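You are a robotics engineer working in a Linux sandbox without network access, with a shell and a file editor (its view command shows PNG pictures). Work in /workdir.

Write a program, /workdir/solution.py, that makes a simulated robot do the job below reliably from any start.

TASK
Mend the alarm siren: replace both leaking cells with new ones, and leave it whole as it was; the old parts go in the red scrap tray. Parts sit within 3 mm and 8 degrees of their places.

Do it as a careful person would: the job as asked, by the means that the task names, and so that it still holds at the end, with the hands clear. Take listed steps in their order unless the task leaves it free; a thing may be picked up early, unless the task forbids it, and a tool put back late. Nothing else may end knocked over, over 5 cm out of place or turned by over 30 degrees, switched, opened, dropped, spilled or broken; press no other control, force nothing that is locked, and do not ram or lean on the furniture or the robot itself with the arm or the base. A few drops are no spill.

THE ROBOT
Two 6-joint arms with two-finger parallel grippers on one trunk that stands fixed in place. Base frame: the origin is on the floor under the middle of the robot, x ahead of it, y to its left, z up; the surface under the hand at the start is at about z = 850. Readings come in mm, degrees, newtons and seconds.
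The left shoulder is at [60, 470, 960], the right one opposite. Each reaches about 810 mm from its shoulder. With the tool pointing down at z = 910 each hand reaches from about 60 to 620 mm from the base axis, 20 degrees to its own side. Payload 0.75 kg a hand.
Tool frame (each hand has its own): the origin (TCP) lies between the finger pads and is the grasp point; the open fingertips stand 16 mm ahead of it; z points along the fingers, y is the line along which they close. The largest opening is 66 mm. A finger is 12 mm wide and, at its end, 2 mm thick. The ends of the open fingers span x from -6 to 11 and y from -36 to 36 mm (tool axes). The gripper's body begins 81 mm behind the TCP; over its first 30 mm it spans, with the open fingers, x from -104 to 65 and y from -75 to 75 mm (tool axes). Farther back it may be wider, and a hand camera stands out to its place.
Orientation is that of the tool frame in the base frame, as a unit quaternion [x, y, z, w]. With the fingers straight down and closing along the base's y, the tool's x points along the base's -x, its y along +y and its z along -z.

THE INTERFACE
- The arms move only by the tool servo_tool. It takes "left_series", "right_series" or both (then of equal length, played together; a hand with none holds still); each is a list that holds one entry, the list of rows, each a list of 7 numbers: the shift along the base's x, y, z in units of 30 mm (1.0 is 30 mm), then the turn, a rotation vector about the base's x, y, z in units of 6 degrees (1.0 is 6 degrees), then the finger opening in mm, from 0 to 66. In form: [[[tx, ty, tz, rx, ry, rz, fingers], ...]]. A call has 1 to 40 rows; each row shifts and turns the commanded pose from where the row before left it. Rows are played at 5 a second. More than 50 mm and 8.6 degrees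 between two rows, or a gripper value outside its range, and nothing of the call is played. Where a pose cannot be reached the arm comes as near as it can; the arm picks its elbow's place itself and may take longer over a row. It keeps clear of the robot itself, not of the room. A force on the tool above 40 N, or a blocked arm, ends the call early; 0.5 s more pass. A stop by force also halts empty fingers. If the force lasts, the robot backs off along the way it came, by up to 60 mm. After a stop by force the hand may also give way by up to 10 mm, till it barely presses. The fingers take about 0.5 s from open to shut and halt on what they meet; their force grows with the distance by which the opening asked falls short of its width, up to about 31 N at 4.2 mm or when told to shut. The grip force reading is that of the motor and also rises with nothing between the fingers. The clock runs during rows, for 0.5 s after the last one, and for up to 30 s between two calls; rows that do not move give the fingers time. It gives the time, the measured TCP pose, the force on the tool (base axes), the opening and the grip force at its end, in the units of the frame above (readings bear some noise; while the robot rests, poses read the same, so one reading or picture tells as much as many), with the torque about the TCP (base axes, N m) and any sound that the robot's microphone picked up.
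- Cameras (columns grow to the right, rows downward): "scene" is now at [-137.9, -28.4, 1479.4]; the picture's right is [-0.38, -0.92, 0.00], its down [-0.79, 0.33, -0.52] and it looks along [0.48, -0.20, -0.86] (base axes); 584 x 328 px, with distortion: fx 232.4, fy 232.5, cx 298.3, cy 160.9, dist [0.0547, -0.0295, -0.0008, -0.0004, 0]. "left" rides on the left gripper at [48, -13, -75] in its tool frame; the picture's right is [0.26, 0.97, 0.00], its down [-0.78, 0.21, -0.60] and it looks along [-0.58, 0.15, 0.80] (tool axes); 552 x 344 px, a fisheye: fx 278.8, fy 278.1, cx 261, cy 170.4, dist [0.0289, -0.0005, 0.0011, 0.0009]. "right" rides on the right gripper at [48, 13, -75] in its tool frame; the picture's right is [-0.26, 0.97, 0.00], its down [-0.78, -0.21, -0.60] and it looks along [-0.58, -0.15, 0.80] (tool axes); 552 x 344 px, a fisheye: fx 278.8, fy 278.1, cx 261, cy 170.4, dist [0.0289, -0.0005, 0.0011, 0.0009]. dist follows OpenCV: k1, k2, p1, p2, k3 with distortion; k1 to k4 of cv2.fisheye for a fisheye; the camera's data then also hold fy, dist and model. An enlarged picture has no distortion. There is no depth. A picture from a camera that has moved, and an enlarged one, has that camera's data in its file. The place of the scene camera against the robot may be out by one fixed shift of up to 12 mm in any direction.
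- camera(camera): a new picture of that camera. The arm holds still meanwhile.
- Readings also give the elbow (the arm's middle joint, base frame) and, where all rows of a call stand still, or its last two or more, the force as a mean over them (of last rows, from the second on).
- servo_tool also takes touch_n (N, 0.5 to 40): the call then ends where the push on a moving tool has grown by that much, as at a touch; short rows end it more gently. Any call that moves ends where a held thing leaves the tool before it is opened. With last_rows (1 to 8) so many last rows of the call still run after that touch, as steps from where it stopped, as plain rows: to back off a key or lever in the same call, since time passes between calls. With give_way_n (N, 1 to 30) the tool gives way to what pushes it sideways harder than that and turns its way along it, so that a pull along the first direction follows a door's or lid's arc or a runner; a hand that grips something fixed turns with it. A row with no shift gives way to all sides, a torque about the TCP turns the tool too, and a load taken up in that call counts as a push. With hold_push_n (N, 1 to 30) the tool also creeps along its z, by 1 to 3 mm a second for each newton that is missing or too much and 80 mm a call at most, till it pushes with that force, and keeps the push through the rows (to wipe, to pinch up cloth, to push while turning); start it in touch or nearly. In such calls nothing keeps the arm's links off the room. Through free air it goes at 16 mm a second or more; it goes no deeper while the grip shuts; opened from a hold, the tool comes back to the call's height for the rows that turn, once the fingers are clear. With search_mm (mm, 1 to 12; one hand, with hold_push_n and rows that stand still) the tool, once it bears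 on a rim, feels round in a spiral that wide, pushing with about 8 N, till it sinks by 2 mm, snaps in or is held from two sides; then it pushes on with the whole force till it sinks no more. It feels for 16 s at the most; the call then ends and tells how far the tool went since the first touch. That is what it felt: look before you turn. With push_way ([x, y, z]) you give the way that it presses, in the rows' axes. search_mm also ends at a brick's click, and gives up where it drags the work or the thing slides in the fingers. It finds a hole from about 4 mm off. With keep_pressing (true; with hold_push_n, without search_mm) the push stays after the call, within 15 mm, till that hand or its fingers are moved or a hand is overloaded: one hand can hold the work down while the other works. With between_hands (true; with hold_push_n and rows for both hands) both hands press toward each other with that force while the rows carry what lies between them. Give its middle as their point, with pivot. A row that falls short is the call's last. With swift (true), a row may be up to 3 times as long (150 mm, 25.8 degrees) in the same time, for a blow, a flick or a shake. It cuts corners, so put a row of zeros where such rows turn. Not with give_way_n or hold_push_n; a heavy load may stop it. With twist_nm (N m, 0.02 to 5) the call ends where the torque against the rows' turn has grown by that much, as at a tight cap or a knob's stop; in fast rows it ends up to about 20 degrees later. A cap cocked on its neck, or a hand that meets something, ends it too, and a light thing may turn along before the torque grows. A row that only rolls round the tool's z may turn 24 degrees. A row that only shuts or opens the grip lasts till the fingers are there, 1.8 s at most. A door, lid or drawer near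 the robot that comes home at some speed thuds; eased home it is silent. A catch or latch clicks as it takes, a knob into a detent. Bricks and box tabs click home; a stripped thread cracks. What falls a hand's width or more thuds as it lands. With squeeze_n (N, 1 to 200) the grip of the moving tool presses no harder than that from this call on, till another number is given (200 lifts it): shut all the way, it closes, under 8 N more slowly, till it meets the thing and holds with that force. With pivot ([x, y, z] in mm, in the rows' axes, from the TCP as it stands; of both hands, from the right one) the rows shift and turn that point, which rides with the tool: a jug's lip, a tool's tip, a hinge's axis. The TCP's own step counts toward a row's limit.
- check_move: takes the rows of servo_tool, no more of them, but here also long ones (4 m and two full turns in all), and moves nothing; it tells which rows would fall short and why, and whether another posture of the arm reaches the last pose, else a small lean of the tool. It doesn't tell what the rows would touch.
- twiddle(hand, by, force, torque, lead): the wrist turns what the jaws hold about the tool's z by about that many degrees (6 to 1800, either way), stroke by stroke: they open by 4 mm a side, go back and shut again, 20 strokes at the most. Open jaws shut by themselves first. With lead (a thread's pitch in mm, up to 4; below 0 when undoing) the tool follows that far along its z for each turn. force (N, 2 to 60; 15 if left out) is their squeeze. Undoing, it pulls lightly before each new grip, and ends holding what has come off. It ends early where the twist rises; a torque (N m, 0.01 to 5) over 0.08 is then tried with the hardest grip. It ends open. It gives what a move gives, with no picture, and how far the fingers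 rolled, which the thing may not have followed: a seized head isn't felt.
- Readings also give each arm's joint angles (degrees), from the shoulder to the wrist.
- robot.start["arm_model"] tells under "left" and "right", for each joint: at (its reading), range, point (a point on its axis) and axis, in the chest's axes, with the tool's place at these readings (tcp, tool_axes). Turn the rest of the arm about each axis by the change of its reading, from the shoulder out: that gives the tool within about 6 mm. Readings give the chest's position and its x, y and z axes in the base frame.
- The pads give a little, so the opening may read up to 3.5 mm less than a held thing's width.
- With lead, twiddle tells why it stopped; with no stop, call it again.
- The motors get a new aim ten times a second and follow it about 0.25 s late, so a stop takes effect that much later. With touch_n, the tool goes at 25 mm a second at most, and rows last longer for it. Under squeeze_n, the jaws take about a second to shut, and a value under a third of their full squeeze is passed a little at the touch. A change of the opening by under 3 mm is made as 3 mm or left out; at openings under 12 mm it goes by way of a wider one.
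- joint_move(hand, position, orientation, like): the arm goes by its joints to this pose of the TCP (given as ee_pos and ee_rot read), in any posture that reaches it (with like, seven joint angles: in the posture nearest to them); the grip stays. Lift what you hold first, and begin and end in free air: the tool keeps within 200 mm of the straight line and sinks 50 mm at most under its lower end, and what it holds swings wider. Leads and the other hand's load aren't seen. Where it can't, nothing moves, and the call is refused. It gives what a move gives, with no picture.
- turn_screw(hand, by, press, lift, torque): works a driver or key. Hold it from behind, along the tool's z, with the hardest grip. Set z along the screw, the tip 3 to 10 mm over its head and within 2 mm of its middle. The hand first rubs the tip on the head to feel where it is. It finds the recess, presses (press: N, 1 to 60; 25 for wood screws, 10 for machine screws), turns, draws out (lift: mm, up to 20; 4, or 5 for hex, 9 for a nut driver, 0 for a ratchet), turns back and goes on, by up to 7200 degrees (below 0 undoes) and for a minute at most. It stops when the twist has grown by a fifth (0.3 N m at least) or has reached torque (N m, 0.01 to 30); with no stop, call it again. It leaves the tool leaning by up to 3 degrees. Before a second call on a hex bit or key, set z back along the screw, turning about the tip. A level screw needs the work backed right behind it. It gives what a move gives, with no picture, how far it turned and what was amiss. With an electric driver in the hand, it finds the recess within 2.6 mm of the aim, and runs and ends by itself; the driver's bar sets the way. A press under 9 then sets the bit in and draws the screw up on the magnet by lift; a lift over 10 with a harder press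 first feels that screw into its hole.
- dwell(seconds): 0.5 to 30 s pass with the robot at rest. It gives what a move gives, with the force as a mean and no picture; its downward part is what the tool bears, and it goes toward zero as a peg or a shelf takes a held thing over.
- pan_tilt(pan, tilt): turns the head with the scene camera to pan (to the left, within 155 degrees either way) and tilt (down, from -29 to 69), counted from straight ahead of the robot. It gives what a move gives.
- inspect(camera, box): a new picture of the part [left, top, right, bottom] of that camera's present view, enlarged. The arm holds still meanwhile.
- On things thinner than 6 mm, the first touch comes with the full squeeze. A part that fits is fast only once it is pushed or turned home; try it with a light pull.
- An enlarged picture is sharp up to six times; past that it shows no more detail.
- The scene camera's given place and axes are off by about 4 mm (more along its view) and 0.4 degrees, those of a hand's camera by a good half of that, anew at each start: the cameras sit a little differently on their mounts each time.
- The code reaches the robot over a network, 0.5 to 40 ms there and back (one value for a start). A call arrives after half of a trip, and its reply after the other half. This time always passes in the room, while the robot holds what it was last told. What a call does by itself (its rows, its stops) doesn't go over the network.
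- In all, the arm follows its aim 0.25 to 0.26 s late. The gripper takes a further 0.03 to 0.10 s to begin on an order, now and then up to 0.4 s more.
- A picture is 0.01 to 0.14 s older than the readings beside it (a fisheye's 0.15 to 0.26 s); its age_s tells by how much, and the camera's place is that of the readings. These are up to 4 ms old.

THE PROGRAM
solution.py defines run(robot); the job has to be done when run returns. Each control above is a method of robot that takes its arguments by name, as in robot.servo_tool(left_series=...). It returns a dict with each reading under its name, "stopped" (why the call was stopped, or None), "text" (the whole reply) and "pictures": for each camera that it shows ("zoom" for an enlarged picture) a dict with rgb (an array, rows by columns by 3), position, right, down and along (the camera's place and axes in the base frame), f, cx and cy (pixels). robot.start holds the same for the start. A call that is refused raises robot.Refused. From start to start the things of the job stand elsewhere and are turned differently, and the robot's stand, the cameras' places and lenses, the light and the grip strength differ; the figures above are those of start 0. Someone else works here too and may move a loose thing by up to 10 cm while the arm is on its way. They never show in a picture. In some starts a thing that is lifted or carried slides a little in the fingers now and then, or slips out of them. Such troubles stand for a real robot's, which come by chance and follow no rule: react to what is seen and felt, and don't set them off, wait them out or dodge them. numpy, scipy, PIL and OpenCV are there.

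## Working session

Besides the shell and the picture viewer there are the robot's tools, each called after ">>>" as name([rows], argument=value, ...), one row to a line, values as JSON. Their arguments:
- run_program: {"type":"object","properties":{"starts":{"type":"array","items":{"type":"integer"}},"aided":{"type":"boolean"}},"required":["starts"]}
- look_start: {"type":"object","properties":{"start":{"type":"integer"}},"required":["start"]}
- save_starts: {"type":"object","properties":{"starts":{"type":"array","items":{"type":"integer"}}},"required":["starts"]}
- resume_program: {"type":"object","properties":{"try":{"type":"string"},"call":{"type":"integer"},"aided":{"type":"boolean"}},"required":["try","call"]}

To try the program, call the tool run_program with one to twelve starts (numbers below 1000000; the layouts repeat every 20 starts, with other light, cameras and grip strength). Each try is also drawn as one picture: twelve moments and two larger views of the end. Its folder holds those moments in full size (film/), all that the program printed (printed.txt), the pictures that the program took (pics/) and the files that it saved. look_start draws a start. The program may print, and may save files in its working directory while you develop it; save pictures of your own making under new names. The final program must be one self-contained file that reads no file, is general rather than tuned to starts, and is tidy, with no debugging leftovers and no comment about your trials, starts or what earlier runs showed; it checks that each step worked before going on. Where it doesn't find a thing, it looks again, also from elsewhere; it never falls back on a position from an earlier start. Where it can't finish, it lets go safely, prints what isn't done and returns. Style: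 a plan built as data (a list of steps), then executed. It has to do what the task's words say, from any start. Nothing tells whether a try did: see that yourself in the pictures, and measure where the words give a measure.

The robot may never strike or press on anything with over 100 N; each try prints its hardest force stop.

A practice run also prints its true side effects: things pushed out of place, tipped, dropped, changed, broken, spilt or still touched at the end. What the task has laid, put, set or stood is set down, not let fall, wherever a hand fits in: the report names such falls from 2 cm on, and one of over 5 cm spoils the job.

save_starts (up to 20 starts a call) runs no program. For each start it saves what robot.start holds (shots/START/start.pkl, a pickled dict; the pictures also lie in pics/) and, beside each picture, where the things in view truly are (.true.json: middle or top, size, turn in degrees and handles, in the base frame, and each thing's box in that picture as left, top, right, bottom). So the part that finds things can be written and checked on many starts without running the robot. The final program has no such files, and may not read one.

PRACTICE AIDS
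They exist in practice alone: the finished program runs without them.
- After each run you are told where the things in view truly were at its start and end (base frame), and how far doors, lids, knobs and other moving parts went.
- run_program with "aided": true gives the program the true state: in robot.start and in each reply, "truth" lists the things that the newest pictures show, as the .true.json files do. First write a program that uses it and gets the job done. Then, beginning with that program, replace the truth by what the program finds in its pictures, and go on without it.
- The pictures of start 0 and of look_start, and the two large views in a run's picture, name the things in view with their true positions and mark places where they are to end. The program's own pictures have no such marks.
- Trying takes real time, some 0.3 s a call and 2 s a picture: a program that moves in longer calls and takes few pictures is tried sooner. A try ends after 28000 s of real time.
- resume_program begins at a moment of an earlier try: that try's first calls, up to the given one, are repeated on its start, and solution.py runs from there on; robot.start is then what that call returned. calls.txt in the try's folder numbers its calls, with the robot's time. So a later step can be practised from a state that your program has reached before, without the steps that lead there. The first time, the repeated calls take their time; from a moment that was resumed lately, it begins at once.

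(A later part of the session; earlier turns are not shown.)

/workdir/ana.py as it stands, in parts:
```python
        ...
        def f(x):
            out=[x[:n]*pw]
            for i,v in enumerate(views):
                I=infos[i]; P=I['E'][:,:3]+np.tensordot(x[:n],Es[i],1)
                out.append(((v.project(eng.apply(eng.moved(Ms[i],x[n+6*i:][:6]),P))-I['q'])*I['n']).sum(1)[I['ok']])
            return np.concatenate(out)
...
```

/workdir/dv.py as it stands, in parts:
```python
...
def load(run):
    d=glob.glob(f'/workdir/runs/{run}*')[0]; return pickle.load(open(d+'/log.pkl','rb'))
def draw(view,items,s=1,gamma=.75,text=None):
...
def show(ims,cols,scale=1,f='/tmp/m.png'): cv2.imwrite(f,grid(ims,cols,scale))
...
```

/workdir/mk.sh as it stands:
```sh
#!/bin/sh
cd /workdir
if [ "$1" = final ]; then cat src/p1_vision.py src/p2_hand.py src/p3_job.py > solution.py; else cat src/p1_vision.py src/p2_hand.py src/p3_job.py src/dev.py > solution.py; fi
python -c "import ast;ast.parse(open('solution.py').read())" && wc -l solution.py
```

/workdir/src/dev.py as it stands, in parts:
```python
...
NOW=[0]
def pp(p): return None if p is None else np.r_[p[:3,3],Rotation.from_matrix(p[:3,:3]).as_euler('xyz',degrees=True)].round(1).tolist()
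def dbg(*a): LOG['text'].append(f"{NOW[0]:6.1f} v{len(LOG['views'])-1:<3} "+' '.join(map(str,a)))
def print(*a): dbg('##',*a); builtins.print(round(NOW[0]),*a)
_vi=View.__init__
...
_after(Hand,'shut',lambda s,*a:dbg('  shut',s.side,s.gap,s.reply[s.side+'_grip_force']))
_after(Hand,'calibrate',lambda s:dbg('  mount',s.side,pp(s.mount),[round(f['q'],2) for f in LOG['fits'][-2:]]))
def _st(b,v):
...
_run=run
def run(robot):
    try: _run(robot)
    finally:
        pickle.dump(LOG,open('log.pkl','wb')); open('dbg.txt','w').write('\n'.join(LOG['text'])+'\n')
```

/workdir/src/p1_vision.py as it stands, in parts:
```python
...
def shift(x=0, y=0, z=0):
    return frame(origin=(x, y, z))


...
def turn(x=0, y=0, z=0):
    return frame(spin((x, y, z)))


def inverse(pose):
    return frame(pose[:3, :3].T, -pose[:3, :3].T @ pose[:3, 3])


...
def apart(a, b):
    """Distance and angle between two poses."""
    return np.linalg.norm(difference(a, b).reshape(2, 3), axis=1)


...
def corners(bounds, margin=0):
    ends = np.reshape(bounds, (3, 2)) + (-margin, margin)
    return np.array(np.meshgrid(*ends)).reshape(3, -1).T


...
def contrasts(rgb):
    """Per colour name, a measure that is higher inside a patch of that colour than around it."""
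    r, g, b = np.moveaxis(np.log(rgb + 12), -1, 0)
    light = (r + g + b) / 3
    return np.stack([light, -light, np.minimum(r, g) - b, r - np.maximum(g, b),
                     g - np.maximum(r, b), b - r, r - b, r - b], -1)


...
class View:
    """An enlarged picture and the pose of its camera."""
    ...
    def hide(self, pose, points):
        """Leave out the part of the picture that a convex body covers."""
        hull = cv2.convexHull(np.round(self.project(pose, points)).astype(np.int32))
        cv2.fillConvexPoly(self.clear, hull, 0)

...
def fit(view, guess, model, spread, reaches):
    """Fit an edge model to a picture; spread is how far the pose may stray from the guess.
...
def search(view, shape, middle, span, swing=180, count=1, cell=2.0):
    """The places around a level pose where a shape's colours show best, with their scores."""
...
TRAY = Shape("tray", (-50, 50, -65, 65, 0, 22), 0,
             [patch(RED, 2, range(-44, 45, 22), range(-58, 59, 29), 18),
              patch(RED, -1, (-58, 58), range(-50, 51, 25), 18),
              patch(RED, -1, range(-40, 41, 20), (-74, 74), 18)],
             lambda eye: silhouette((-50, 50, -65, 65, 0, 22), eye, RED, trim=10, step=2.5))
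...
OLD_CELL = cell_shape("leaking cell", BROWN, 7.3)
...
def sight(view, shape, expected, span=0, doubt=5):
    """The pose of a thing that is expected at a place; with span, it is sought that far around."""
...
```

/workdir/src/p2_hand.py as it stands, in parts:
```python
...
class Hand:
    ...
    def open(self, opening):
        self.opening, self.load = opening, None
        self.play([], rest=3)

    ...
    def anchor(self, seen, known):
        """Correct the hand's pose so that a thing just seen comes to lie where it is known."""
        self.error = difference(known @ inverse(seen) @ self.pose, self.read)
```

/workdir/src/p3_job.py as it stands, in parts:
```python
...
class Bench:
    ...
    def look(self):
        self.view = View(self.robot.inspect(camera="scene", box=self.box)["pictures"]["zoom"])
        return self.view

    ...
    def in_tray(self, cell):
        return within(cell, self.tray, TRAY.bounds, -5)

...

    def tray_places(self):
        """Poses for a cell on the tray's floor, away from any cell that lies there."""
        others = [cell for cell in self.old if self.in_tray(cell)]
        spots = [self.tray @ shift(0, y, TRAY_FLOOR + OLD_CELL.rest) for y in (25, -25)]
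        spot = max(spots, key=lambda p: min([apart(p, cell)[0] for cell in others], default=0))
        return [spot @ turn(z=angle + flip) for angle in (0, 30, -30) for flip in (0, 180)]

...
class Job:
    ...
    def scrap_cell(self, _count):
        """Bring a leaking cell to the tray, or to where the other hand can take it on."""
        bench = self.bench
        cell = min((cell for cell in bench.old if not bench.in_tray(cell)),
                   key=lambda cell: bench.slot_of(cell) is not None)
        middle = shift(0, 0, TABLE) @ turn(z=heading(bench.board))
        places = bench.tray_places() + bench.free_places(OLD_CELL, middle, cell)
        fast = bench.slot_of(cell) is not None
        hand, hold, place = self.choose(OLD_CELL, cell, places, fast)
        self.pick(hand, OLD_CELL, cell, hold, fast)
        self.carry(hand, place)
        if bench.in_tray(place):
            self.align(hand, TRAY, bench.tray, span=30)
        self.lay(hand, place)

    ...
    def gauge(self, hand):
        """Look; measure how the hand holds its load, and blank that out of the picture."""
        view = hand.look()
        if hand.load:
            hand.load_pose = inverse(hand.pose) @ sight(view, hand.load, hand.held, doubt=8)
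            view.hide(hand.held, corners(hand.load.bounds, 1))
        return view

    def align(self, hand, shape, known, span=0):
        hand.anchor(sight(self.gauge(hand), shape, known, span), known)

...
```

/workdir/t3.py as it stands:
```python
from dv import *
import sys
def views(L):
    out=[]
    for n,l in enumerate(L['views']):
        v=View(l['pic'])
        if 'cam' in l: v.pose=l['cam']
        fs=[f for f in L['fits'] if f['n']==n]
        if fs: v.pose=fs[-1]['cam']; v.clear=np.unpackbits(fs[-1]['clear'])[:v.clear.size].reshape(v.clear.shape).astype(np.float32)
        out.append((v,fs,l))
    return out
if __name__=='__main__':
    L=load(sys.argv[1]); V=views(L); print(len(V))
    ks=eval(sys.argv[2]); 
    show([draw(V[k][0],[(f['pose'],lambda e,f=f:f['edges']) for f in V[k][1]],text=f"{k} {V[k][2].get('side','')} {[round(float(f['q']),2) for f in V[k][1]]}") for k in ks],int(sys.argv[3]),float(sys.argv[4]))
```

View /tmp/m.png

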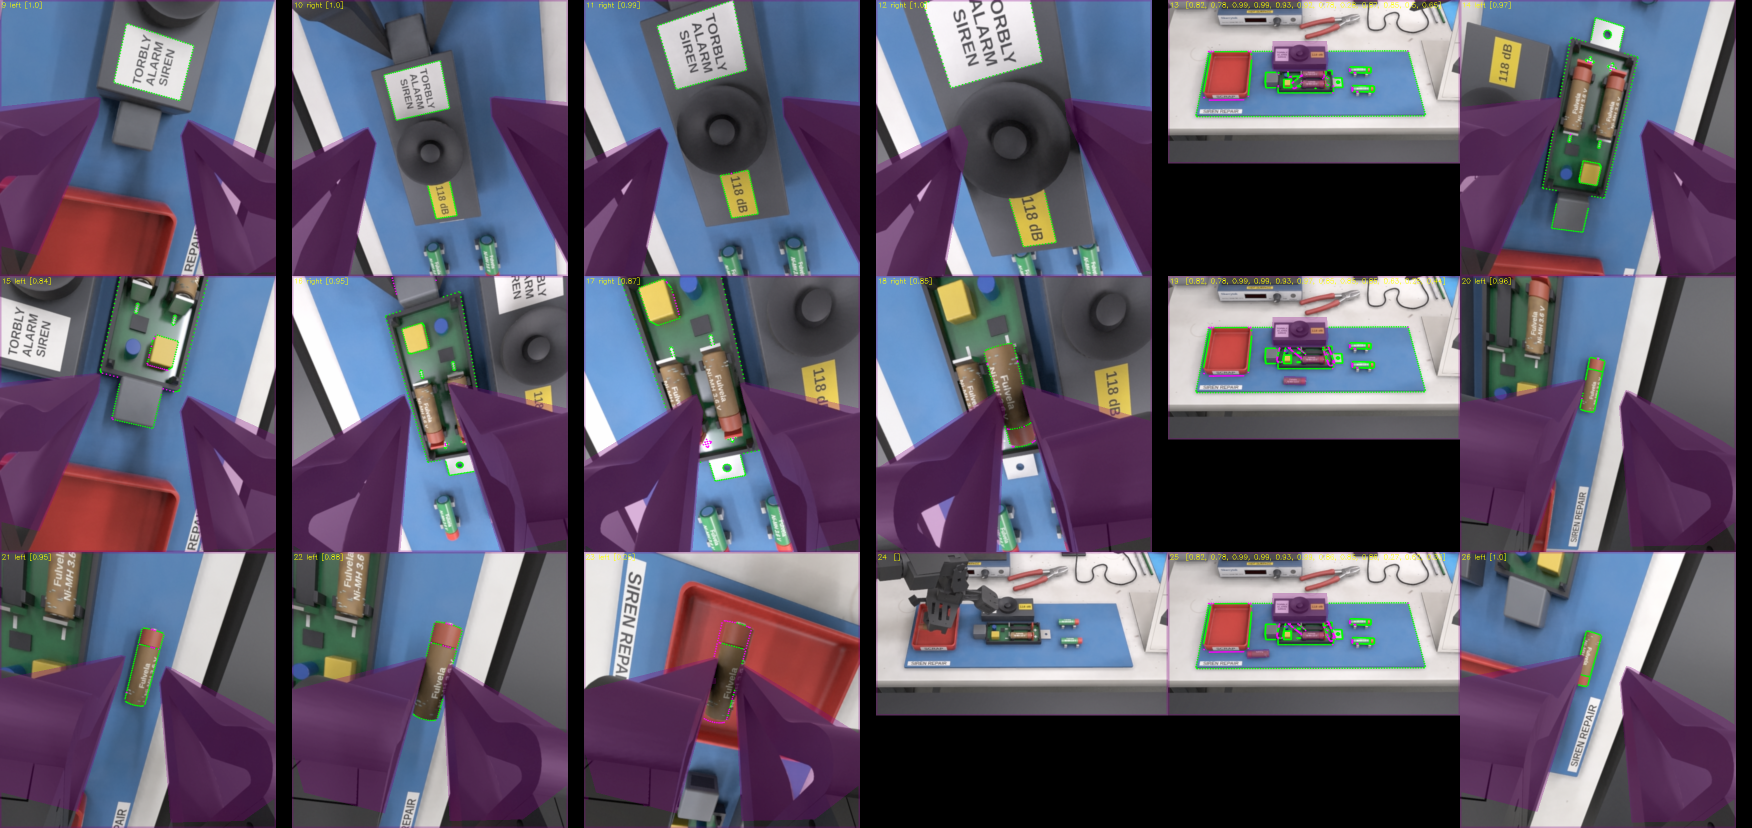

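```bash
cd /workdir && python - <<'E'
p=open('src/p1_vision.py').read()
p=p.replace("g - np.maximum(r, b), b - r, r - b, r - b], -1)","g - np.maximum(r, b), b - r, r - b, -np.hypot(r - g - 0.27, g - b - 0.32)], -1)")
open('src/p1_vision.py','w').write(p)
p=open('src/p3_job.py').read()
p=p.replace('''    def tray_places(self):
        """Poses for a cell on the tray's floor, away from any cell that lies there."""''','''    def tray_places(self, cell):
        """Poses for a cell on the tray's floor, away from any cell that lies there."""''')
p=p.replace('''        others = [cell for cell in self.old if self.in_tray(cell)]''','''        others = [other for other in self.old if self.in_tray(other)]''')
p=p.replace('''key=lambda p: min([apart(p, cell)[0] for cell in others], default=0))
        return [spot @ turn(z=angle + flip) for angle in (0, 30, -30) for flip in (0, 180)]''','''key=lambda p: sum(apart(p, other)[0] for other in others))
        places = [spot @ turn(z=angle + flip) for angle in (0, 30, -30) for flip in (0, 180)]
        return sorted(places, key=lambda place: apart(place, cell)[1])''')
p=p.replace("bench.tray_places() +","bench.tray_places(cell) +")
p=p.replace('''            self.align(hand, TRAY, bench.tray, span=30)
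''','''            view = hand.look()
            view.hide(hand.held, corners(OLD_CELL.bounds, 4))
            hand.anchor(sight(view, TRAY, bench.tray, span=30), bench.tray)
''')
open('src/p3_job.py','w').write(p)
p=open('src/dev.py').read()
p=p.replace("def print(*a): dbg('##',*a); builtins.print(round(NOW[0]),*a)","""class Enough(Exception): pass
TR=[0]
def print(*a):
    dbg('##',*a)
    if a[0]!='Step:': builtins.print(round(NOW[0]),*a)
    TR[0]+=a[0]=='Trouble:'
    if TR[0]>=4: raise Enough""")
p=p.replace("    try: _run(robot)\n","    try: _run(robot)\n    except Enough: pass\n")
p=p.replace("[round(f['q'],2) for","[round(float(f['q']),2) for")
open('src/dev.py','w').write(p)
E
cat > u4.py <<'E'
from dv import *
import t3
L=load('014'); V=t3.views(L); ims=[]
for n in(17,18,20,21,22,23,26,27,28,29):
    v,fs,l=V[n]; f=fs[0]
    if n==17: g=f['pose']@shift(18,14,17)
    else: g=f['guess']
    p,q=fit(v,g,OLD_CELL.edges,(8,8,8,.01,4,4),(20,12,8,5,3)); print(n,round(q,2),round(f['q'],2),pp(inverse(f['pose'])@p))
    items=[(p,OLD_CELL.edges)]
    if n in(23,29):
        v.hide(g,corners(OLD_CELL.bounds,4)); T=shift(332.1,-33.7,852.8)@turn(z=-89.8)@shift(-196,10)
        p=sight(v,TRAY,T,30); print('tray',pp(inverse(T)@p)); items.append((p,TRAY.edges))
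    ims.append(draw(v,items))
show(ims,5,.6)
E
python u4.py; ./mk.sh
```

```text
17 0.75 0.87 [18.0, 13.7, 15.5, -0.0, -2.0, 0.4]
18 0.85 0.85 [0.0, 0.0, 0.1, 0.0, 0.2, 0.0]
20 0.97 0.96 [0.0, 0.0, 0.2, -0.0, -0.9, 0.1]
21 0.96 0.95 [0.0, -0.0, -0.1, -0.0, 1.4, -0.2]
22 0.88 0.88 [0.0, 0.0, 0.0, -0.0, 0.3, -0.0]
23 0.58 0.25 [0.2, -2.2, -3.5, -0.0, -0.6, 0.1]
tray [9.7, 6.5, 2.7, -1.4, -0.3, -0.6]
26 0.99 1.0 [-0.1, -0.0, 0.1, -0.1, 0.9, 0.1]
27 1.0 1.0 [0.0, 0.0, -0.1, 0.0, -0.4, -0.0]
28 0.96 0.97 [-0.0, -0.0, 0.0, -0.0, 0.0, 0.0]
29 0.72 0.18 [0.1, -3.9, 0.2, 0.0, -0.2, 0.7]
tray [-0.7, 4.4, 1.7, 0.6, 0.7, -0.3]
1171 solution.py
```

View /tmp/m.png

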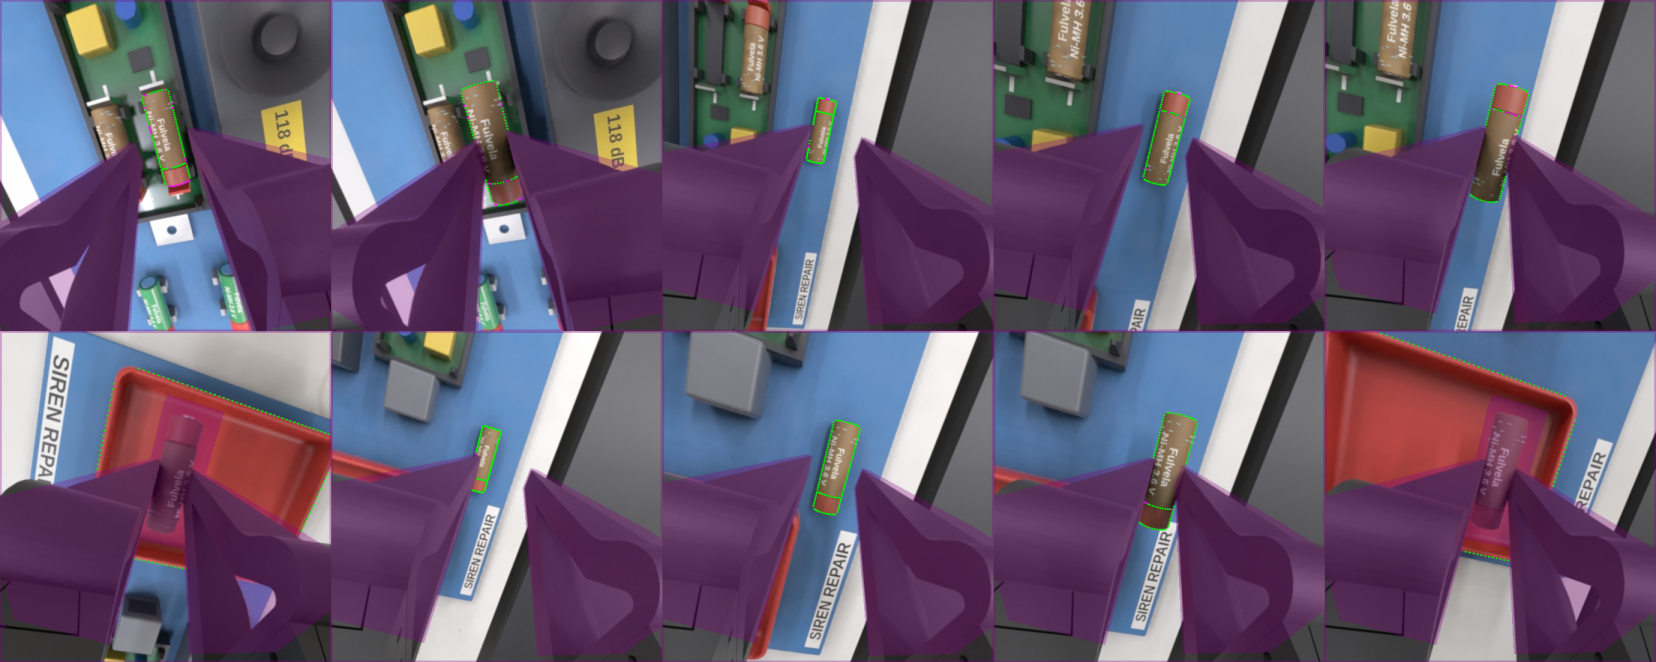

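>>> run_program(starts=[1,3,9,13])

```text
start 1: the program ran to its end; ended at 526 s after 436 calls; force stops 0; side effects: al lid is still touched; picture: runs/015_start1/film.png
truly, at the start (base frame, mm): new green cell middle [342.0, -115.0, 870.0], turned -90.0 degrees; new green cell middle [398.0, -115.0, 870.0], turned -90.0 degrees; siren cover middle [367.0, 20.0, 887.0], turned -90.0 degrees; red scrap tray top [387.0, 205.0, 862.0], turned -90.0 degrees; alarm siren base middle [367.0, 23.0, 870.0], turned -90.0 degrees; narrow blue kit board middle [375.0, 10.0, 858.0], turned -90.0 degrees; red scrap tray middle [387.0, 205.0, 869.0], turned -90.0 degrees; preheater dial middle [561.0, 94.0, 874.0], turned to 0.0 degrees (shut 0.0, open 240.0); pliers middle [563.0, -59.0, 858.0], turned -70.0 degrees; preheater power key middle [570.0, 50.0, 876.0], slid to -0.0 (shut 0.0, open 2.0); board preheater middle [650.0, 140.0, 875.0], turned -90.0 degrees; iron cord middle [626.0, -254.0, 856.0]
truly, at the end (base frame, mm): new green cell middle [356.0, 4.0, 875.0], turned -91.0 degrees; new green cell middle [384.0, 3.0, 875.0], turned -91.0 degrees; siren cover middle [441.0, 19.0, 913.0], turned -91.0 degrees; leaking cell middle [412.0, 205.0, 869.0], turned -90.0 degrees; leaking cell middle [362.0, 205.0, 869.0], turned -88.0 degrees; red scrap tray top [387.0, 205.0, 862.0], turned -90.0 degrees; alarm siren base middle [371.0, 24.0, 870.0], turned -91.0 degrees; narrow blue kit board middle [375.0, 10.0, 858.0], turned -90.0 degrees; preheater power key middle [570.0, 50.0, 876.0], slid to -0.0 (shut 0.0, open 2.0); preheater dial middle [561.0, 94.0, 874.0], turned to 0.0 degrees (shut 0.0, open 240.0); pliers middle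 [563.0, -59.0, 858.0], turned -70.0 degrees; red scrap tray middle [387.0, 205.0, 869.0], turned -90.0 degrees; board preheater middle [650.0, 140.0, 875.0], turned -90.0 degrees; glass dish middle [720.0, -55.0, 857.0], turned -90.0 degrees; iron cord middle [626.0, -254.0, 856.0]; soldering iron middle [751.0, -165.0, 891.0], turned -90.0 degrees
truly, parts that move: preheater dial turns from 0 (shut) to 240 (open) degrees: 0 at the start, 0 to 0 on the way, 0 at the end; preheater power key slides from 0 (shut) to 2 (open) mm: -0 at the start, -0 to -0 on the way, -0 at the end
411 Trouble: the open siren is not where it was
449 Trouble: the open siren is not where it was
489 Trouble: the open siren is not where it was
526 Trouble: the open siren is not where it was

start 3: the program ran to its end; ended at 408 s after 334 calls; force stops 0; side effects: al lid is still touched; picture: runs/015_start3/film.png
truly, at the start (base frame, mm): new green cell middle [292.0, -215.0, 870.0], turned -90.0 degrees; new green cell middle [348.0, -215.0, 870.0], turned -90.0 degrees; siren cover middle [317.0, -80.0, 887.0], turned -90.0 degrees; red scrap tray top [337.0, 105.0, 862.0], turned -90.0 degrees; alarm siren base middle [317.0, -77.0, 870.0], turned -90.0 degrees; red scrap tray middle [337.0, 105.0, 869.0], turned -90.0 degrees; narrow blue kit board middle [325.0, -90.0, 858.0], turned -90.0 degrees; pliers middle [513.0, -159.0, 858.0], turned -70.0 degrees; iron cord middle [575.0, -354.0, 856.0]; preheater dial middle [511.0, -6.0, 874.0], turned to 0.0 degrees (shut 0.0, open 240.0); preheater power key middle [520.0, -50.0, 876.0], slid to -0.0 (shut 0.0, open 2.0); flux brush middle [598.0, -452.0, 854.0], turned 2.0 degrees; lacquer brush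 middle [598.0, -472.0, 854.0], turned 2.0 degrees; soldering iron middle [701.0, -265.0, 891.0], turned -90.0 degrees; siren leaflet middle [325.0, -623.0, 983.0], turned -90.0 degrees; board preheater middle [600.0, 40.0, 875.0], turned -90.0 degrees
truly, at the end (base frame, mm): new green cell middle [303.0, -98.0, 875.0], turned -91.0 degrees; new green cell middle [331.0, -99.0, 875.0], turned -91.0 degrees; siren cover middle [387.0, -81.0, 910.0], turned -91.0 degrees; leaking cell middle [363.0, 106.0, 869.0], turned -90.0 degrees; leaking cell middle [312.0, 104.0, 869.0], turned -90.0 degrees; red scrap tray top [338.0, 105.0, 862.0], turned -90.0 degrees; narrow blue kit board middle [325.0, -90.0, 858.0], turned -90.0 degrees; alarm siren base middle [318.0, -78.0, 870.0], turned -91.0 degrees; preheater power key middle [520.0, -50.0, 876.0], slid to -0.0 (shut 0.0, open 2.0); pliers middle [513.0, -159.0, 858.0], turned -70.0 degrees; preheater dial middle [511.0, -6.0, 874.0], turned to 0.0 degrees (shut 0.0, open 240.0); red scrap tray middle [338.0, 105.0, 869.0], turned -90.0 degrees; board preheater middle [600.0, 40.0, 875.0], turned -90.0 degrees; glass dish middle [670.0, -155.0, 857.0], turned -90.0 degrees; iron cord middle [575.0, -354.0, 856.0]; solder mask lid middle [752.0, -155.0, 877.0], turned -90.0 degrees
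truly, parts that move: preheater dial turns from 0 (shut) to 240 (open) degrees: 0 at the start, 0 to 0 on the way, 0 at the end; preheater power key slides from 0 (shut) to 2 (open) mm: -0 at the start, -0 to -0 on the way, -0 at the end
0 Trouble: the left arm cannot reach that far
178 Trouble: the leaking cell is not where it was
349 Trouble: the open siren is not where it was
408 Trouble: the open siren is not where it was

start 9: the program ran to its end; ended at 10 s after 7 calls; force stops 0; side effects: none; picture: runs/015_start9/film.png
truly, at the start (base frame, mm): new green cell middle [392.0, -265.0, 870.0], turned -90.0 degrees; new green cell middle [448.0, -265.0, 870.0], turned -90.0 degrees; siren cover middle [417.0, -130.0, 887.0], turned -90.0 degrees; red scrap tray top [437.0, 55.0, 862.0], turned -90.0 degrees; red scrap tray middle [437.0, 55.0, 869.0], turned -90.0 degrees; alarm siren base middle [417.0, -127.0, 870.0], turned -90.0 degrees; narrow blue kit board middle [425.0, -140.0, 858.0], turned -90.0 degrees; pliers middle [613.0, -209.0, 858.0], turned -70.0 degrees; preheater dial middle [611.0, -56.0, 874.0], turned to 0.0 degrees (shut 0.0, open 240.0); preheater power key middle [620.0, -100.0, 876.0], slid to -0.0 (shut 0.0, open 2.0); iron cord middle [675.0, -404.0, 856.0]; siren leaflet middle [447.0, -710.0, 983.0], turned -91.0 degrees
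truly, at the end (base frame, mm): new green cell middle [392.0, -265.0, 870.0], turned -90.0 degrees; new green cell middle [448.0, -265.0, 870.0], turned -90.0 degrees; siren cover middle [417.0, -130.0, 887.0], turned -90.0 degrees; red scrap tray top [437.0, 55.0, 862.0], turned -90.0 degrees; red scrap tray middle [437.0, 55.0, 869.0], turned -90.0 degrees; narrow blue kit board middle [425.0, -140.0, 858.0], turned -90.0 degrees; pliers middle [613.0, -209.0, 858.0], turned -70.0 degrees; alarm siren base middle [417.0, -127.0, 870.0], turned -90.0 degrees; preheater dial middle [611.0, -56.0, 874.0], turned to 0.0 degrees (shut 0.0, open 240.0); iron cord middle [675.0, -404.0, 856.0]; preheater power key middle [620.0, -100.0, 876.0], slid to -0.0 (shut 0.0, open 2.0); board preheater middle [700.0, -10.0, 875.0], turned -90.0 degrees; preheater cord middle [767.0, 131.0, 872.0]; soldering iron middle [801.0, -315.0, 891.0], turned -90.0 degrees; flux brush middle [698.0, -502.0, 854.0], turned 2.0 degrees; preheater plug middle [790.0, 197.0, 901.0], turned -90.0 degrees
truly, parts that move: preheater dial turns from 0 (shut) to 240 (open) degrees: 0 at the start, 0 to 0 on the way, 0 at the end; preheater power key slides from 0 (shut) to 2 (open) mm: -0 at the start, -0 to -0 on the way, -0 at the end
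0 Trouble: the left arm cannot reach that far
9 Trouble: the left arm cannot reach that far
9 Trouble: the left arm cannot reach that far
9 Trouble: the left arm cannot reach that far

start 13: the program ran to its end; ended at 553 s after 437 calls; force stops 0; side effects: al lid is still touched; picture: runs/015_start13/film.png
truly, at the start (base frame, mm): new green cell middle [292.0, -65.0, 870.0], turned -90.0 degrees; new green cell middle [348.0, -65.0, 870.0], turned -90.0 degrees; siren cover middle [317.0, 70.0, 887.0], turned -90.0 degrees; red scrap tray top [337.0, 255.0, 862.0], turned -90.0 degrees; red scrap tray middle [337.0, 255.0, 869.0], turned -90.0 degrees; alarm siren base middle [317.0, 73.0, 870.0], turned -90.0 degrees; narrow blue kit board middle [325.0, 60.0, 858.0], turned -90.0 degrees; preheater dial middle [511.0, 144.0, 874.0], turned to 0.0 degrees (shut 0.0, open 240.0); preheater power key middle [520.0, 100.0, 876.0], slid to -0.0 (shut 0.0, open 2.0); pliers middle [513.0, -8.0, 858.0], turned -70.0 degrees; board preheater middle [600.0, 190.0, 875.0], turned -90.0 degrees; iron cord middle [576.0, -204.0, 856.0]; siren leaflet middle [340.0, -475.0, 983.0], turned -92.0 degrees; soldering iron middle [701.0, -115.0, 891.0], turned -90.0 degrees; flux brush middle [598.0, -302.0, 854.0], turned 2.0 degrees; preheater cord middle [667.0, 331.0, 872.0]
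truly, at the end (base frame, mm): new green cell middle [308.0, 50.0, 875.0], turned -91.0 degrees; new green cell middle [336.0, 49.0, 876.0], turned -91.0 degrees; siren cover middle [251.0, 67.0, 915.0], turned -91.0 degrees; leaking cell middle [362.0, 255.0, 869.0], turned -89.0 degrees; leaking cell middle [313.0, 256.0, 869.0], turned -90.0 degrees; red scrap tray top [337.0, 254.0, 862.0], turned -90.0 degrees; alarm siren base middle [322.0, 70.0, 870.0], turned -91.0 degrees; narrow blue kit board middle [325.0, 60.0, 858.0], turned -90.0 degrees; red scrap tray middle [337.0, 254.0, 869.0], turned -90.0 degrees; preheater dial middle [511.0, 144.0, 874.0], turned to 0.0 degrees (shut 0.0, open 240.0); pliers middle [513.0, -8.0, 858.0], turned -70.0 degrees; preheater power key middle [520.0, 100.0, 876.0], slid to -0.0 (shut 0.0, open 2.0); board preheater middle [600.0, 190.0, 875.0], turned -90.0 degrees; iron cord middle [576.0, -204.0, 856.0]; siren leaflet middle [340.0, -475.0, 983.0], turned -92.0 degrees; soldering iron middle [701.0, -115.0, 891.0], turned -90.0 degrees
truly, parts that move: preheater dial turns from 0 (shut) to 240 (open) degrees: 0 at the start, 0 to 0 on the way, 0 at the end; preheater power key slides from 0 (shut) to 2 (open) mm: -0 at the start, -0 to -0 on the way, -0 at the end
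374 Trouble: the new cell is not where it was
412 Trouble: the new cell is not where it was
513 Trouble: the open siren is not where it was
553 Trouble: the open siren is not where it was
```

```bash
cd /workdir && cat > tr.py <<'E'
"""show the pictures of failed sightings: tr.py RUN..."""
from dv import *
import t3,sys,re,os
ims=[]
for d in sorted(sum((glob.glob(f'runs/{r}*') for r in sys.argv[1:]),[])):
    T=open(d+'/dbg.txt').read().splitlines(); ks=[int(re.search(r' v(\d+)',l).group(1)) for l in T if 'FAILED' in l]
    if not ks: continue
    L=pickle.load(open(d+'/log.pkl','rb'))
    for k in ks:
        (v,fs,l),=t3.views(L,[k])
        ims.append(draw(v,[(f['pose'],lambda e,f=f:f['edges']) for f in fs],text=f"{os.path.basename(d)} {k} {[round(float(f['q']),2) for f in fs]}"))
show(ims[:12],4,.75)
E
python - <<'E'
p=open('/workdir/t3.py').read()
p=p.replace("def views(L):","def views(L,ks=None):").replace("        v=View(l['pic'])\n","        if ks is not None and n not in ks: continue\n        v=View(l['pic'])\n")
p=p.replace("V=views(L); print(len(V))","print(len(L['views']))").replace("ks=eval(sys.argv[2]); ","ks=[k%len(L['views']) for k in eval(sys.argv[2])]; V=dict(zip(sorted(ks),views(L,ks)))")
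open('/workdir/t3.py','w').write(p)
E
python tr.py 015; grep -h -B3 "Trouble" runs/015_start9/dbg.txt | cut -c1-170 | sed 's/  */ /g'; for s in 1 3 13; do echo == $s; grep -E "##|bench|FAILED" runs/015_start$s/dbg.txt | cut -c1-230| sed 's/  */ /g' | sed 's/bench [^o]*open/open/'; done
```

```text
 0.0 v0 mv l tips [-158.1 -156.1 276. ] miss [ 0. 0. -85. 0. 0. 0.] push None F [-0.3 0.1 -0.3] gap 66.0
 0.0 v0 ## Trouble: the left arm cannot reach that far
--
 8.7 v1 bench [433.8, -135.3, 865.6] open False siren None cover [-9, -7, 0] tray [-196, 11, -180] old [] new [[126, 25, -2], [126, -32, -3]]
 8.7 v1 ## Step: calibrate the hand cameras
 8.7 v1 mv l tips [-160. 60. 240.] miss [-90.9 -45.7 -10. -0.1 1.6 0.5] push None F [ 7.8 -6.4 4.6] gap 66.0
 8.7 v1 ## Trouble: the left arm cannot reach that far
 8.7 v2 bench [433.6, -135.2, 865.7] open False siren [-9, -7, 0] cover [-9, -7, 0] tray [-196, 11, -180] old [] new [[126, 25, -2], [126, -32, -3]]
 8.7 v2 ## Step: calibrate the hand cameras
 8.7 v2 mv l tips [-160. -0. 240.] miss [-90.8 14.4 -10.2 -0.1 1.6 0.5] push None F [ 7.8 -6.4 4.6] gap 66.0
 8.7 v2 ## Trouble: the left arm cannot reach that far
 8.7 v3 bench [433.6, -135.2, 865.7] open False siren [-9, -7, 0] cover [-9, -7, 0] tray [-196, 11, 0] old [] new [[126, 25, -2], [126, -32, -3]]
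 8.7 v3 ## Step: calibrate the hand cameras
 8.7 v3 mv l tips [-160. 30. 240.] miss [-90.8 -15.6 -10.2 -0.1 1.6 0.5] push None F [ 7.8 -6.4 4.6] gap 66.0
 8.7 v3 ## Trouble: the left arm cannot reach that far
== 1
 17.4 v1 open False siren None cover [-10, -7, 0] tray [-195, 11, -180] old [] new [[126, -32, -1], [126, 25, -2]]
 17.4 v1 ## Step: calibrate the hand cameras
 31.8 v8 open False siren [-10, -7, 0] cover [-10, -7, 0] tray [-195, 11, -180] old [] new [[126, -32, -1], [126, 25, -2]]
 31.8 v8 ## Step: take the cover off
 86.6 v14 open True siren [-10, -7, 0] cover [193, -12, 90] tray [-195, 11, -180] old [[8, 7, 0], [8, -21, 0]] new [[126, -32, -1], [126, 25, -2]]
 86.6 v14 ## Step: scrap the first leaking cell
 141.7 v20 open True siren [-10, -6, 0] cover [193, -12, 90] tray [-195, 11, -180] old [[8, -20, 0], [11, -73, 0]] new [[126, -32, -1], [126, 25, -2]]
 141.7 v20 ## Step: scrap the first leaking cell
 174.7 v25 open True siren [-10, -6, 0] cover [193, -12, 90] tray [-195, 12, -180] old [[8, -20, 0]] new [[126, -32, -1], [126, 25, -2]]
 177.1 v26 open True siren [-10, -6, 0] cover [193, -12, 90] tray [-195, 12, -180] old [[8, -20, 0]] new [[126, -32, -1], [126, 25, -2]]
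 181.1 v27 open True siren [-10, -6, 0] cover [193, -12, 90] tray [-195, 12, -180] old [[8, -20, 0], [-195, -13, 1]] new [[126, -32, -1], [126, 25, -2]]
 183.1 v27 ## Step: scrap the second leaking cell
 229.8 v33 open True siren [-10, -6, 0] cover [193, -12, 90] tray [-195, 12, -180] old [[12, -71, -3]] new [[126, -32, -2], [126, 25, -2]]
 232.2 v34 open True siren [-10, -6, 0] cover [193, -12, 90] tray [-195, 12, -180] old [[12, -71, -3]] new [[126, -32, -2], [126, 25, -2]]
 236.2 v35 open True siren [-10, -6, 0] cover [193, -12, 90] tray [-195, 12, -180] old [[12, -71, -3], [-210, -9, -178]] new [[126, -32, -2], [126, 25, -2]]
 238.2 v35 ## Step: scrap the second leaking cell
 270.7 v40 open True siren [-10, -6, 0] cover [193, -12, 90] tray [-196, 15, -1] old [] new [[126, -32, -1], [126, 25, -2]]
 273.1 v41 open True siren [-10, -6, 0] cover [193, -12, 90] tray [-196, 15, -1] old [] new [[126, -32, -1], [126, 25, -2]]
 277.1 v42 open True siren [-10, -6, 0] cover [193, -12, 90] tray [-196, 15, -1] old [[-206, -12, -177], [-194, 38, 1]] new [[126, -32, -1], [126, 25, -2]]
 279.1 v42 ## Step: fit the rear new cell
 319.6 v48 open True siren [-10, -4, 0] cover [193, -12, 90] tray [-196, 15, -1] old [] new [[8, 10, 0], [126, -32, -2]]
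 322.1 v49 open True siren [-10, -4, 0] cover [193, -12, 90] tray [-196, 15, -1] old [] new [[8, 10, 0], [126, -32, -2]]
 326.2 v50 open True siren [-10, -4, 0] cover [193, -12, 90] tray [-196, 15, -1] old [[-206, -12, -178]] new [[8, 10, 0], [126, -32, -2]]
 331.0 v51 open True siren [-10, -4, 0] cover [193, -12, 90] tray [-196, 15, -1] old [[-206, -12, -178]] new [[8, 10, 0], [126, -32, -2]]
 336.2 v52 open True siren [-10, -4, 0] cover [193, -12, 90] tray [-196, 15, -1] old [[-206, -12, -178], [-189, -14, 3]] new [[8, 10, 0], [126, -32, -2]]
 338.7 v52 ## Step: fit the front new cell
 373.1 v58 open True siren [-11, -4, -1] cover [193, -12, 90] tray [-196, 15, -1] old [[-210, 38, -176]] new [[8, 9, -1], [7, -19, -1]]
 375.7 v59 open True siren [-11, -4, -1] cover [193, -12, 90] tray [-196, 15, -1] old [[-210, 38, -176]] new [[8, 9, -1], [7, -19, -1]]
 379.9 v60 open True siren [-11, -4, -1] cover [193, -12, 90] tray [-196, 15, -1] old [[-210, 38, -176], [-206, -12, -177]] new [[8, 9, -1], [7, -19, -1]]
 381.9 v60 ## Step: put the cover on
 411.0 v66 sight FAILED open siren () 0.44
 411.0 v66 ## Trouble: the open siren is not where it was
 417.1 v68 open True siren [-11, -4, -1] cover [-9, 68, 0] tray [-196, 15, -1] old [] new [[8, 9, -1], [7, -19, -1]]
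 419.7 v69 open True siren [-11, -4, -1] cover [-9, 68, 0] tray [-196, 15, -1] old [] new [[8, 9, -1], [7, -19, -1]]
 423.7 v70 open True siren [-11, -4, -1] cover [-9, 68, 0] tray [-196, 15, -1] old [[-206, -12, -177], [-206, 38, -178]] new [[8, 9, -1], [7, -19, -1]]
 425.8 v70 ## Step: put the cover on
 449.0 v76 sight FAILED open siren () 0.29
 449.0 v76 ## Trouble: the open siren is not where it was
 455.6 v78 open True siren [-11, -4, -1] cover [-10, 67, -1] tray [-196, 15, -1] old [] new [[8, 9, -1], [7, -19, -1]]
 458.0 v79 open True siren [-11, -4, -1] cover [-10, 67, -1] tray [-196, 15, -1] old [] new [[8, 9, -1], [7, -19, -1]]
 462.2 v80 open True siren [-11, -4, -1] cover [-10, 67, -1] tray [-196, 15, -1] old [[-212, -11, -177], [-212, 39, -179]] new [[8, 9, -1], [7, -19, -1]]
 464.2 v80 ## Step: put the cover on
 488.6 v86 sight FAILED open siren () 0.4
 488.6 v86 ## Trouble: the open siren is not where it was
 495.2 v88 open True siren [-11, -4, -1] cover [-9, 68, -1] tray [-196, 15, -1] old [] new [[8, 9, -1], [7, -19, -1]]
 497.6 v89 open True siren [-11, -4, -1] cover [-9, 68, -1] tray [-196, 15, -1] old [] new [[8, 9, -1], [7, -19, -1]]
 501.8 v90 open True siren [-11, -4, -1] cover [-9, 68, -1] tray [-196, 15, -1] old [[-212, -11, -177], [-199, 39, 1]] new [[8, 9, -1], [7, -19, -1]]
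 503.8 v90 ## Step: put the cover on
 526.2 v96 sight FAILED open siren () 0.31
 526.2 v96 ## Trouble: the open siren is not where it was
== 3
 0.0 v0 ## Trouble: the left arm cannot reach that far
 8.7 v1 open False siren None cover [-8, -7, 0] tray [-195, 15, 0] old [] new [[127, -32, -3], [127, 24, -3]]
 8.7 v1 ## Step: calibrate the hand cameras
 21.2 v6 open False siren [-8, -7, 0] cover [-8, -7, 0] tray [-195, 13, -180] old [] new [[127, -32, -2], [127, 24, -3]]
 21.2 v6 ## Step: take the cover off
 75.8 v12 open True siren [-8, -8, 0] cover [-8, 65, 1] tray [-195, 13, -180] old [[10, 7, 0], [10, -21, 0]] new [[127, -32, -3], [127, 24, -3]]
 75.8 v12 ## Step: scrap the first leaking cell
 133.1 v19 open True siren [-8, -7, 1] cover [-8, 65, 1] tray [-195, 15, 0] old [[10, -21, 1], [-205, -12, -176]] new [[127, -32, -3], [127, 24, -3]]
 133.1 v19 ## Step: scrap the second leaking cell
 177.7 v24 sight FAILED leaking cell () 0.59
 177.7 v24 ## Trouble: the leaking cell is not where it was
 190.2 v26 open True siren [-8, -7, 0] cover [-8, 65, 1] tray [-195, 14, 0] old [[-205, -12, -176], [12, -63, 0]] new [[127, -33, -3], [127, 24, -4]]
 190.2 v26 ## Step: scrap the second leaking cell
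 227.1 v31 open True siren [-8, -7, 0] cover [-8, 65, 1] tray [-195, 15, 0] old [[-207, 39, -177]] new [[127, -33, -3], [127, 24, -4]]
 229.6 v32 open True siren [-8, -7, 0] cover [-8, 65, 1] tray [-195, 15, 0] old [[-207, 39, -177]] new [[127, -33, -3], [127, 24, -4]]
 233.6 v33 open True siren [-8, -7, 0] cover [-8, 65, 1] tray [-195, 15, 0] old [[-207, 39, -177], [-208, -13, 180]] new [[127, -33, -3], [127, 24, -4]]
 235.7 v33 ## Step: fit the rear new cell
 271.0 v39 open True siren [-8, -7, 0] cover [-8, 65, 1] tray [-195, 15, 0] old [[-207, 39, -177]] new [[10, 8, 0], [127, -33, -4]]
 273.5 v40 open True siren [-8, -7, 0] cover [-8, 65, 1] tray [-195, 15, 0] old [[-207, 39, -177]] new [[10, 8, 0], [127, -33, -4]]
 277.7 v41 open True siren [-8, -7, 0] cover [-8, 65, 1] tray [-195, 15, 0] old [[-207, 39, -177], [-208, -13, 180]] new [[10, 8, 0], [127, -33, -4]]
 279.8 v41 ## Step: fit the front new cell
 319.4 v47 open True siren [-8, -7, -1] cover [-8, 65, 1] tray [-195, 15, 0] old [[-207, 38, -177]] new [[11, 7, -1], [10, -21, -1]]
 321.9 v48 open True siren [-8, -7, -1] cover [-8, 65, 1] tray [-195, 15, 0] old [[-207, 38, -177]] new [[11, 7, -1], [10, -21, -1]]
 325.9 v49 open True siren [-8, -7, -1] cover [-8, 65, 1] tray [-195, 15, 0] old [[-207, 38, -177], [-208, -13, 180]] new [[11, 7, -1], [10, -21, -1]]
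 328.0 v49 ## Step: put the cover on
 348.9 v55 sight FAILED open siren () 0.6
 348.9 v55 ## Trouble: the open siren is not where it was
 366.8 v57 open True siren [-8, -7, -1] cover [199, 61, 90] tray [-195, 15, 0] old [[-207, 38, -177]] new [[10, 7, -1], [10, -21, -1]]
 369.4 v58 open True siren [-8, -7, -1] cover [199, 61, 90] tray [-195, 15, 0] old [[-207, 38, -177]] new [[10, 7, -1], [10, -21, -1]]
 373.6 v59 open True siren [-8, -7, -1] cover [199, 61, 90] tray [-195, 15, 0] old [[-207, 38, -177], [-208, -13, 179]] new [[10, 7, -1], [10, -21, -1]]
 375.7 v59 ## Step: put the cover on
 408.0 v65 sight FAILED open siren () 0.58
 408.0 v65 ## Trouble: the open siren is not where it was
== 13
 16.7 v1 open False siren None cover [-10, -7, 0] tray None old [] new [[126, -32, -2], [126, 25, -2]]
 16.7 v1 ## Step: calibrate the hand cameras
 30.0 v7 open False siren [-10, -7, 0] cover [-10, -7, 0] tray None old [] new [[126, -32, -2], [126, 25, -2]]
 32.4 v8 open False siren [-10, -7, 0] cover [-10, -7, 0] tray None old [] new [[126, -32, -2], [126, 25, -2]]
 36.5 v9 open False siren [-10, -7, 0] cover [-10, -7, 0] tray [-198, 25, -180] old [] new [[126, -32, -2], [126, 25, -2]]
 38.7 v9 ## Step: take the cover off
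 97.3 v15 open True siren [-10, -7, 0] cover [196, -11, 89] tray None old [[9, 7, 0], [8, -21, 0]] new [[126, -32, -2], [126, 25, -1]]
 99.7 v16 open True siren [-10, -7, 0] cover [196, -11, 89] tray None old [[9, 7, 0], [8, -21, 0]] new [[126, -32, -2], [126, 25, -1]]
 103.8 v17 open True siren [-10, -7, 0] cover [196, -11, 89] tray [-198, 15, -179] old [[9, 7, 0], [8, -21, 0]] new [[126, -32, -2], [126, 25, -1]]
 106.0 v17 ## Step: scrap the first leaking cell
 157.9 v23 open True siren [-10, -5, 0] cover [196, -11, 89] tray None old [[8, -19, 0], [69, -73, -1]] new [[126, -32, -2], [126, 24, -2]]
 160.4 v24 open True siren [-10, -5, 0] cover [196, -11, 89] tray None old [[8, -19, 0], [69, -73, -1]] new [[126, -32, -2], [126, 24, -2]]
 164.5 v25 open True siren [-10, -5, 0] cover [196, -11, 89] tray [-201, 14, -178] old [[8, -19, 0], [69, -73, -1]] new [[126, -32, -2], [126, 24, -2]]
 166.7 v25 ## Step: scrap the first leaking cell
 199.2 v30 open True siren [-10, -5, 0] cover [196, -11, 89] tray [-196, 11, -180] old [[9, -19, 0], [-196, -12, 3]] new [[126, -32, -2], [126, 24, -2]]
 199.2 v30 ## Step: scrap the second leaking cell
 252.4 v36 open True siren [-8, -3, 0] cover [196, -12, 89] tray [-196, 11, -180] old [[71, -74, -1]] new [[126, 24, -2], [126, -32, -1]]
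 254.8 v37 open True siren [-8, -3, 0] cover [196, -12, 89] tray [-196, 11, -180] old [[71, -74, -1]] new [[126, 24, -2], [126, -32, -1]]
 258.9 v38 open True siren [-8, -3, 0] cover [196, -12, 89] tray [-196, 11, -180] old [[71, -74, -1], [-201, -10, 1]] new [[126, 24, -2], [126, -32, -1]]
 261.0 v38 ## Step: scrap the second leaking cell
 299.4 v43 open True siren [-8, -3, 0] cover [196, -12, 89] tray [-196, 14, 179] old [] new [[126, 25, -2], [126, -32, -1]]
 301.9 v44 open True siren [-8, -3, 0] cover [196, -12, 89] tray [-196, 14, 179] old [] new [[126, 25, -2], [126, -32, -1]]
 306.1 v45 open True siren [-8, -3, 0] cover [196, -12, 89] tray [-196, 14, 179] old [[-199, -10, 0], [-212, 40, -178]] new [[126, 25, -2], [126, -32, -1]]
 308.3 v45 ## Step: fit the rear new cell
 344.1 v51 open True siren [-7, -2, -1] cover [196, -12, 89] tray [-196, 14, -1] old [] new [[11, 12, -1], [126, -32, -1]]
 346.5 v52 open True siren [-7, -2, -1] cover [196, -12, 89] tray [-196, 14, -1] old [] new [[11, 12, -1], [126, -32, -1]]
 350.8 v53 open True siren [-7, -2, -1] cover [196, -12, 89] tray [-196, 14, -1] old [[-199, -10, 1], [-199, 40, 1]] new [[11, 12, -1], [126, -32, -1]]
 352.9 v53 ## Step: fit the front new cell
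 373.8 v58 sight FAILED new cell () 0.56
 373.8 v58 ## Trouble: the new cell is not where it was
 388.6 v60 open True siren [-8, -2, -1] cover [196, -12, 89] tray [-196, 14, 179] old [[-207, -12, -176], [-207, 37, -177]] new [[11, 12, -1], [8, -58, 0]]
 388.6 v60 ## Step: fit the front new cell
 412.5 v65 sight FAILED new cell () 0.56
 412.5 v65 ## Trouble: the new cell is not where it was
 426.8 v67 open True siren [-7, -2, -1] cover [196, -12, 89] tray [-196, 14, 179] old [[-207, 37, -177]] new [[11, 12, -1], [67, -58, 2]]
 429.3 v68 open True siren [-7, -2, -1] cover [196, -12, 89] tray [-196, 14, 179] old [[-207, 37, -177]] new [[11, 12, -1], [67, -58, 2]]
 433.5 v69 open True siren [-7, -2, -1] cover [196, -12, 89] tray [-196, 14, 179] old [[-207, 37, -177], [-197, -12, 0]] new [[11, 12, -1], [67, -58, 2]]
 435.7 v69 ## Step: fit the front new cell
 472.6 v75 open True siren [-7, -3, -1] cover [196, -12, 89] tray [-196, 14, 179] old [] new [[11, 11, -1], [10, -17, -1]]
 475.0 v76 open True siren [-7, -3, -1] cover [196, -12, 89] tray [-196, 14, 179] old [] new [[11, 11, -1], [10, -17, -1]]
 479.2 v77 open True siren [-7, -3, -1] cover [196, -12, 89] tray [-196, 14, 179] old [[-198, -12, 1], [-197, 37, 1]] new [[11, 11, -1], [10, -17, -1]]
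 481.4 v77 ## Step: put the cover on
 512.6 v83 sight FAILED open siren () 0.46
 512.6 v83 ## Trouble: the open siren is not where it was
 519.7 v85 open True siren [-7, -3, -1] cover [-7, -72, -2] tray [-196, 14, -1] old [] new [[11, 11, -1], [11, -17, -1]]
 522.4 v86 open True siren [-7, -3, -1] cover [-7, -72, -2] tray [-196, 14, -1] old [] new [[11, 11, -1], [11, -17, -1]]
 526.4 v87 open True siren [-7, -3, -1] cover [-7, -72, -2] tray [-196, 14, -1] old [[-210, -13, -178], [-197, 36, 0]] new [[11, 11, -1], [11, -17, -1]]
 528.5 v87 ## Step: put the cover on
 552.7 v93 sight FAILED open siren () 0.1
 552.7 v93 ## Trouble: the open siren is not where it was
```

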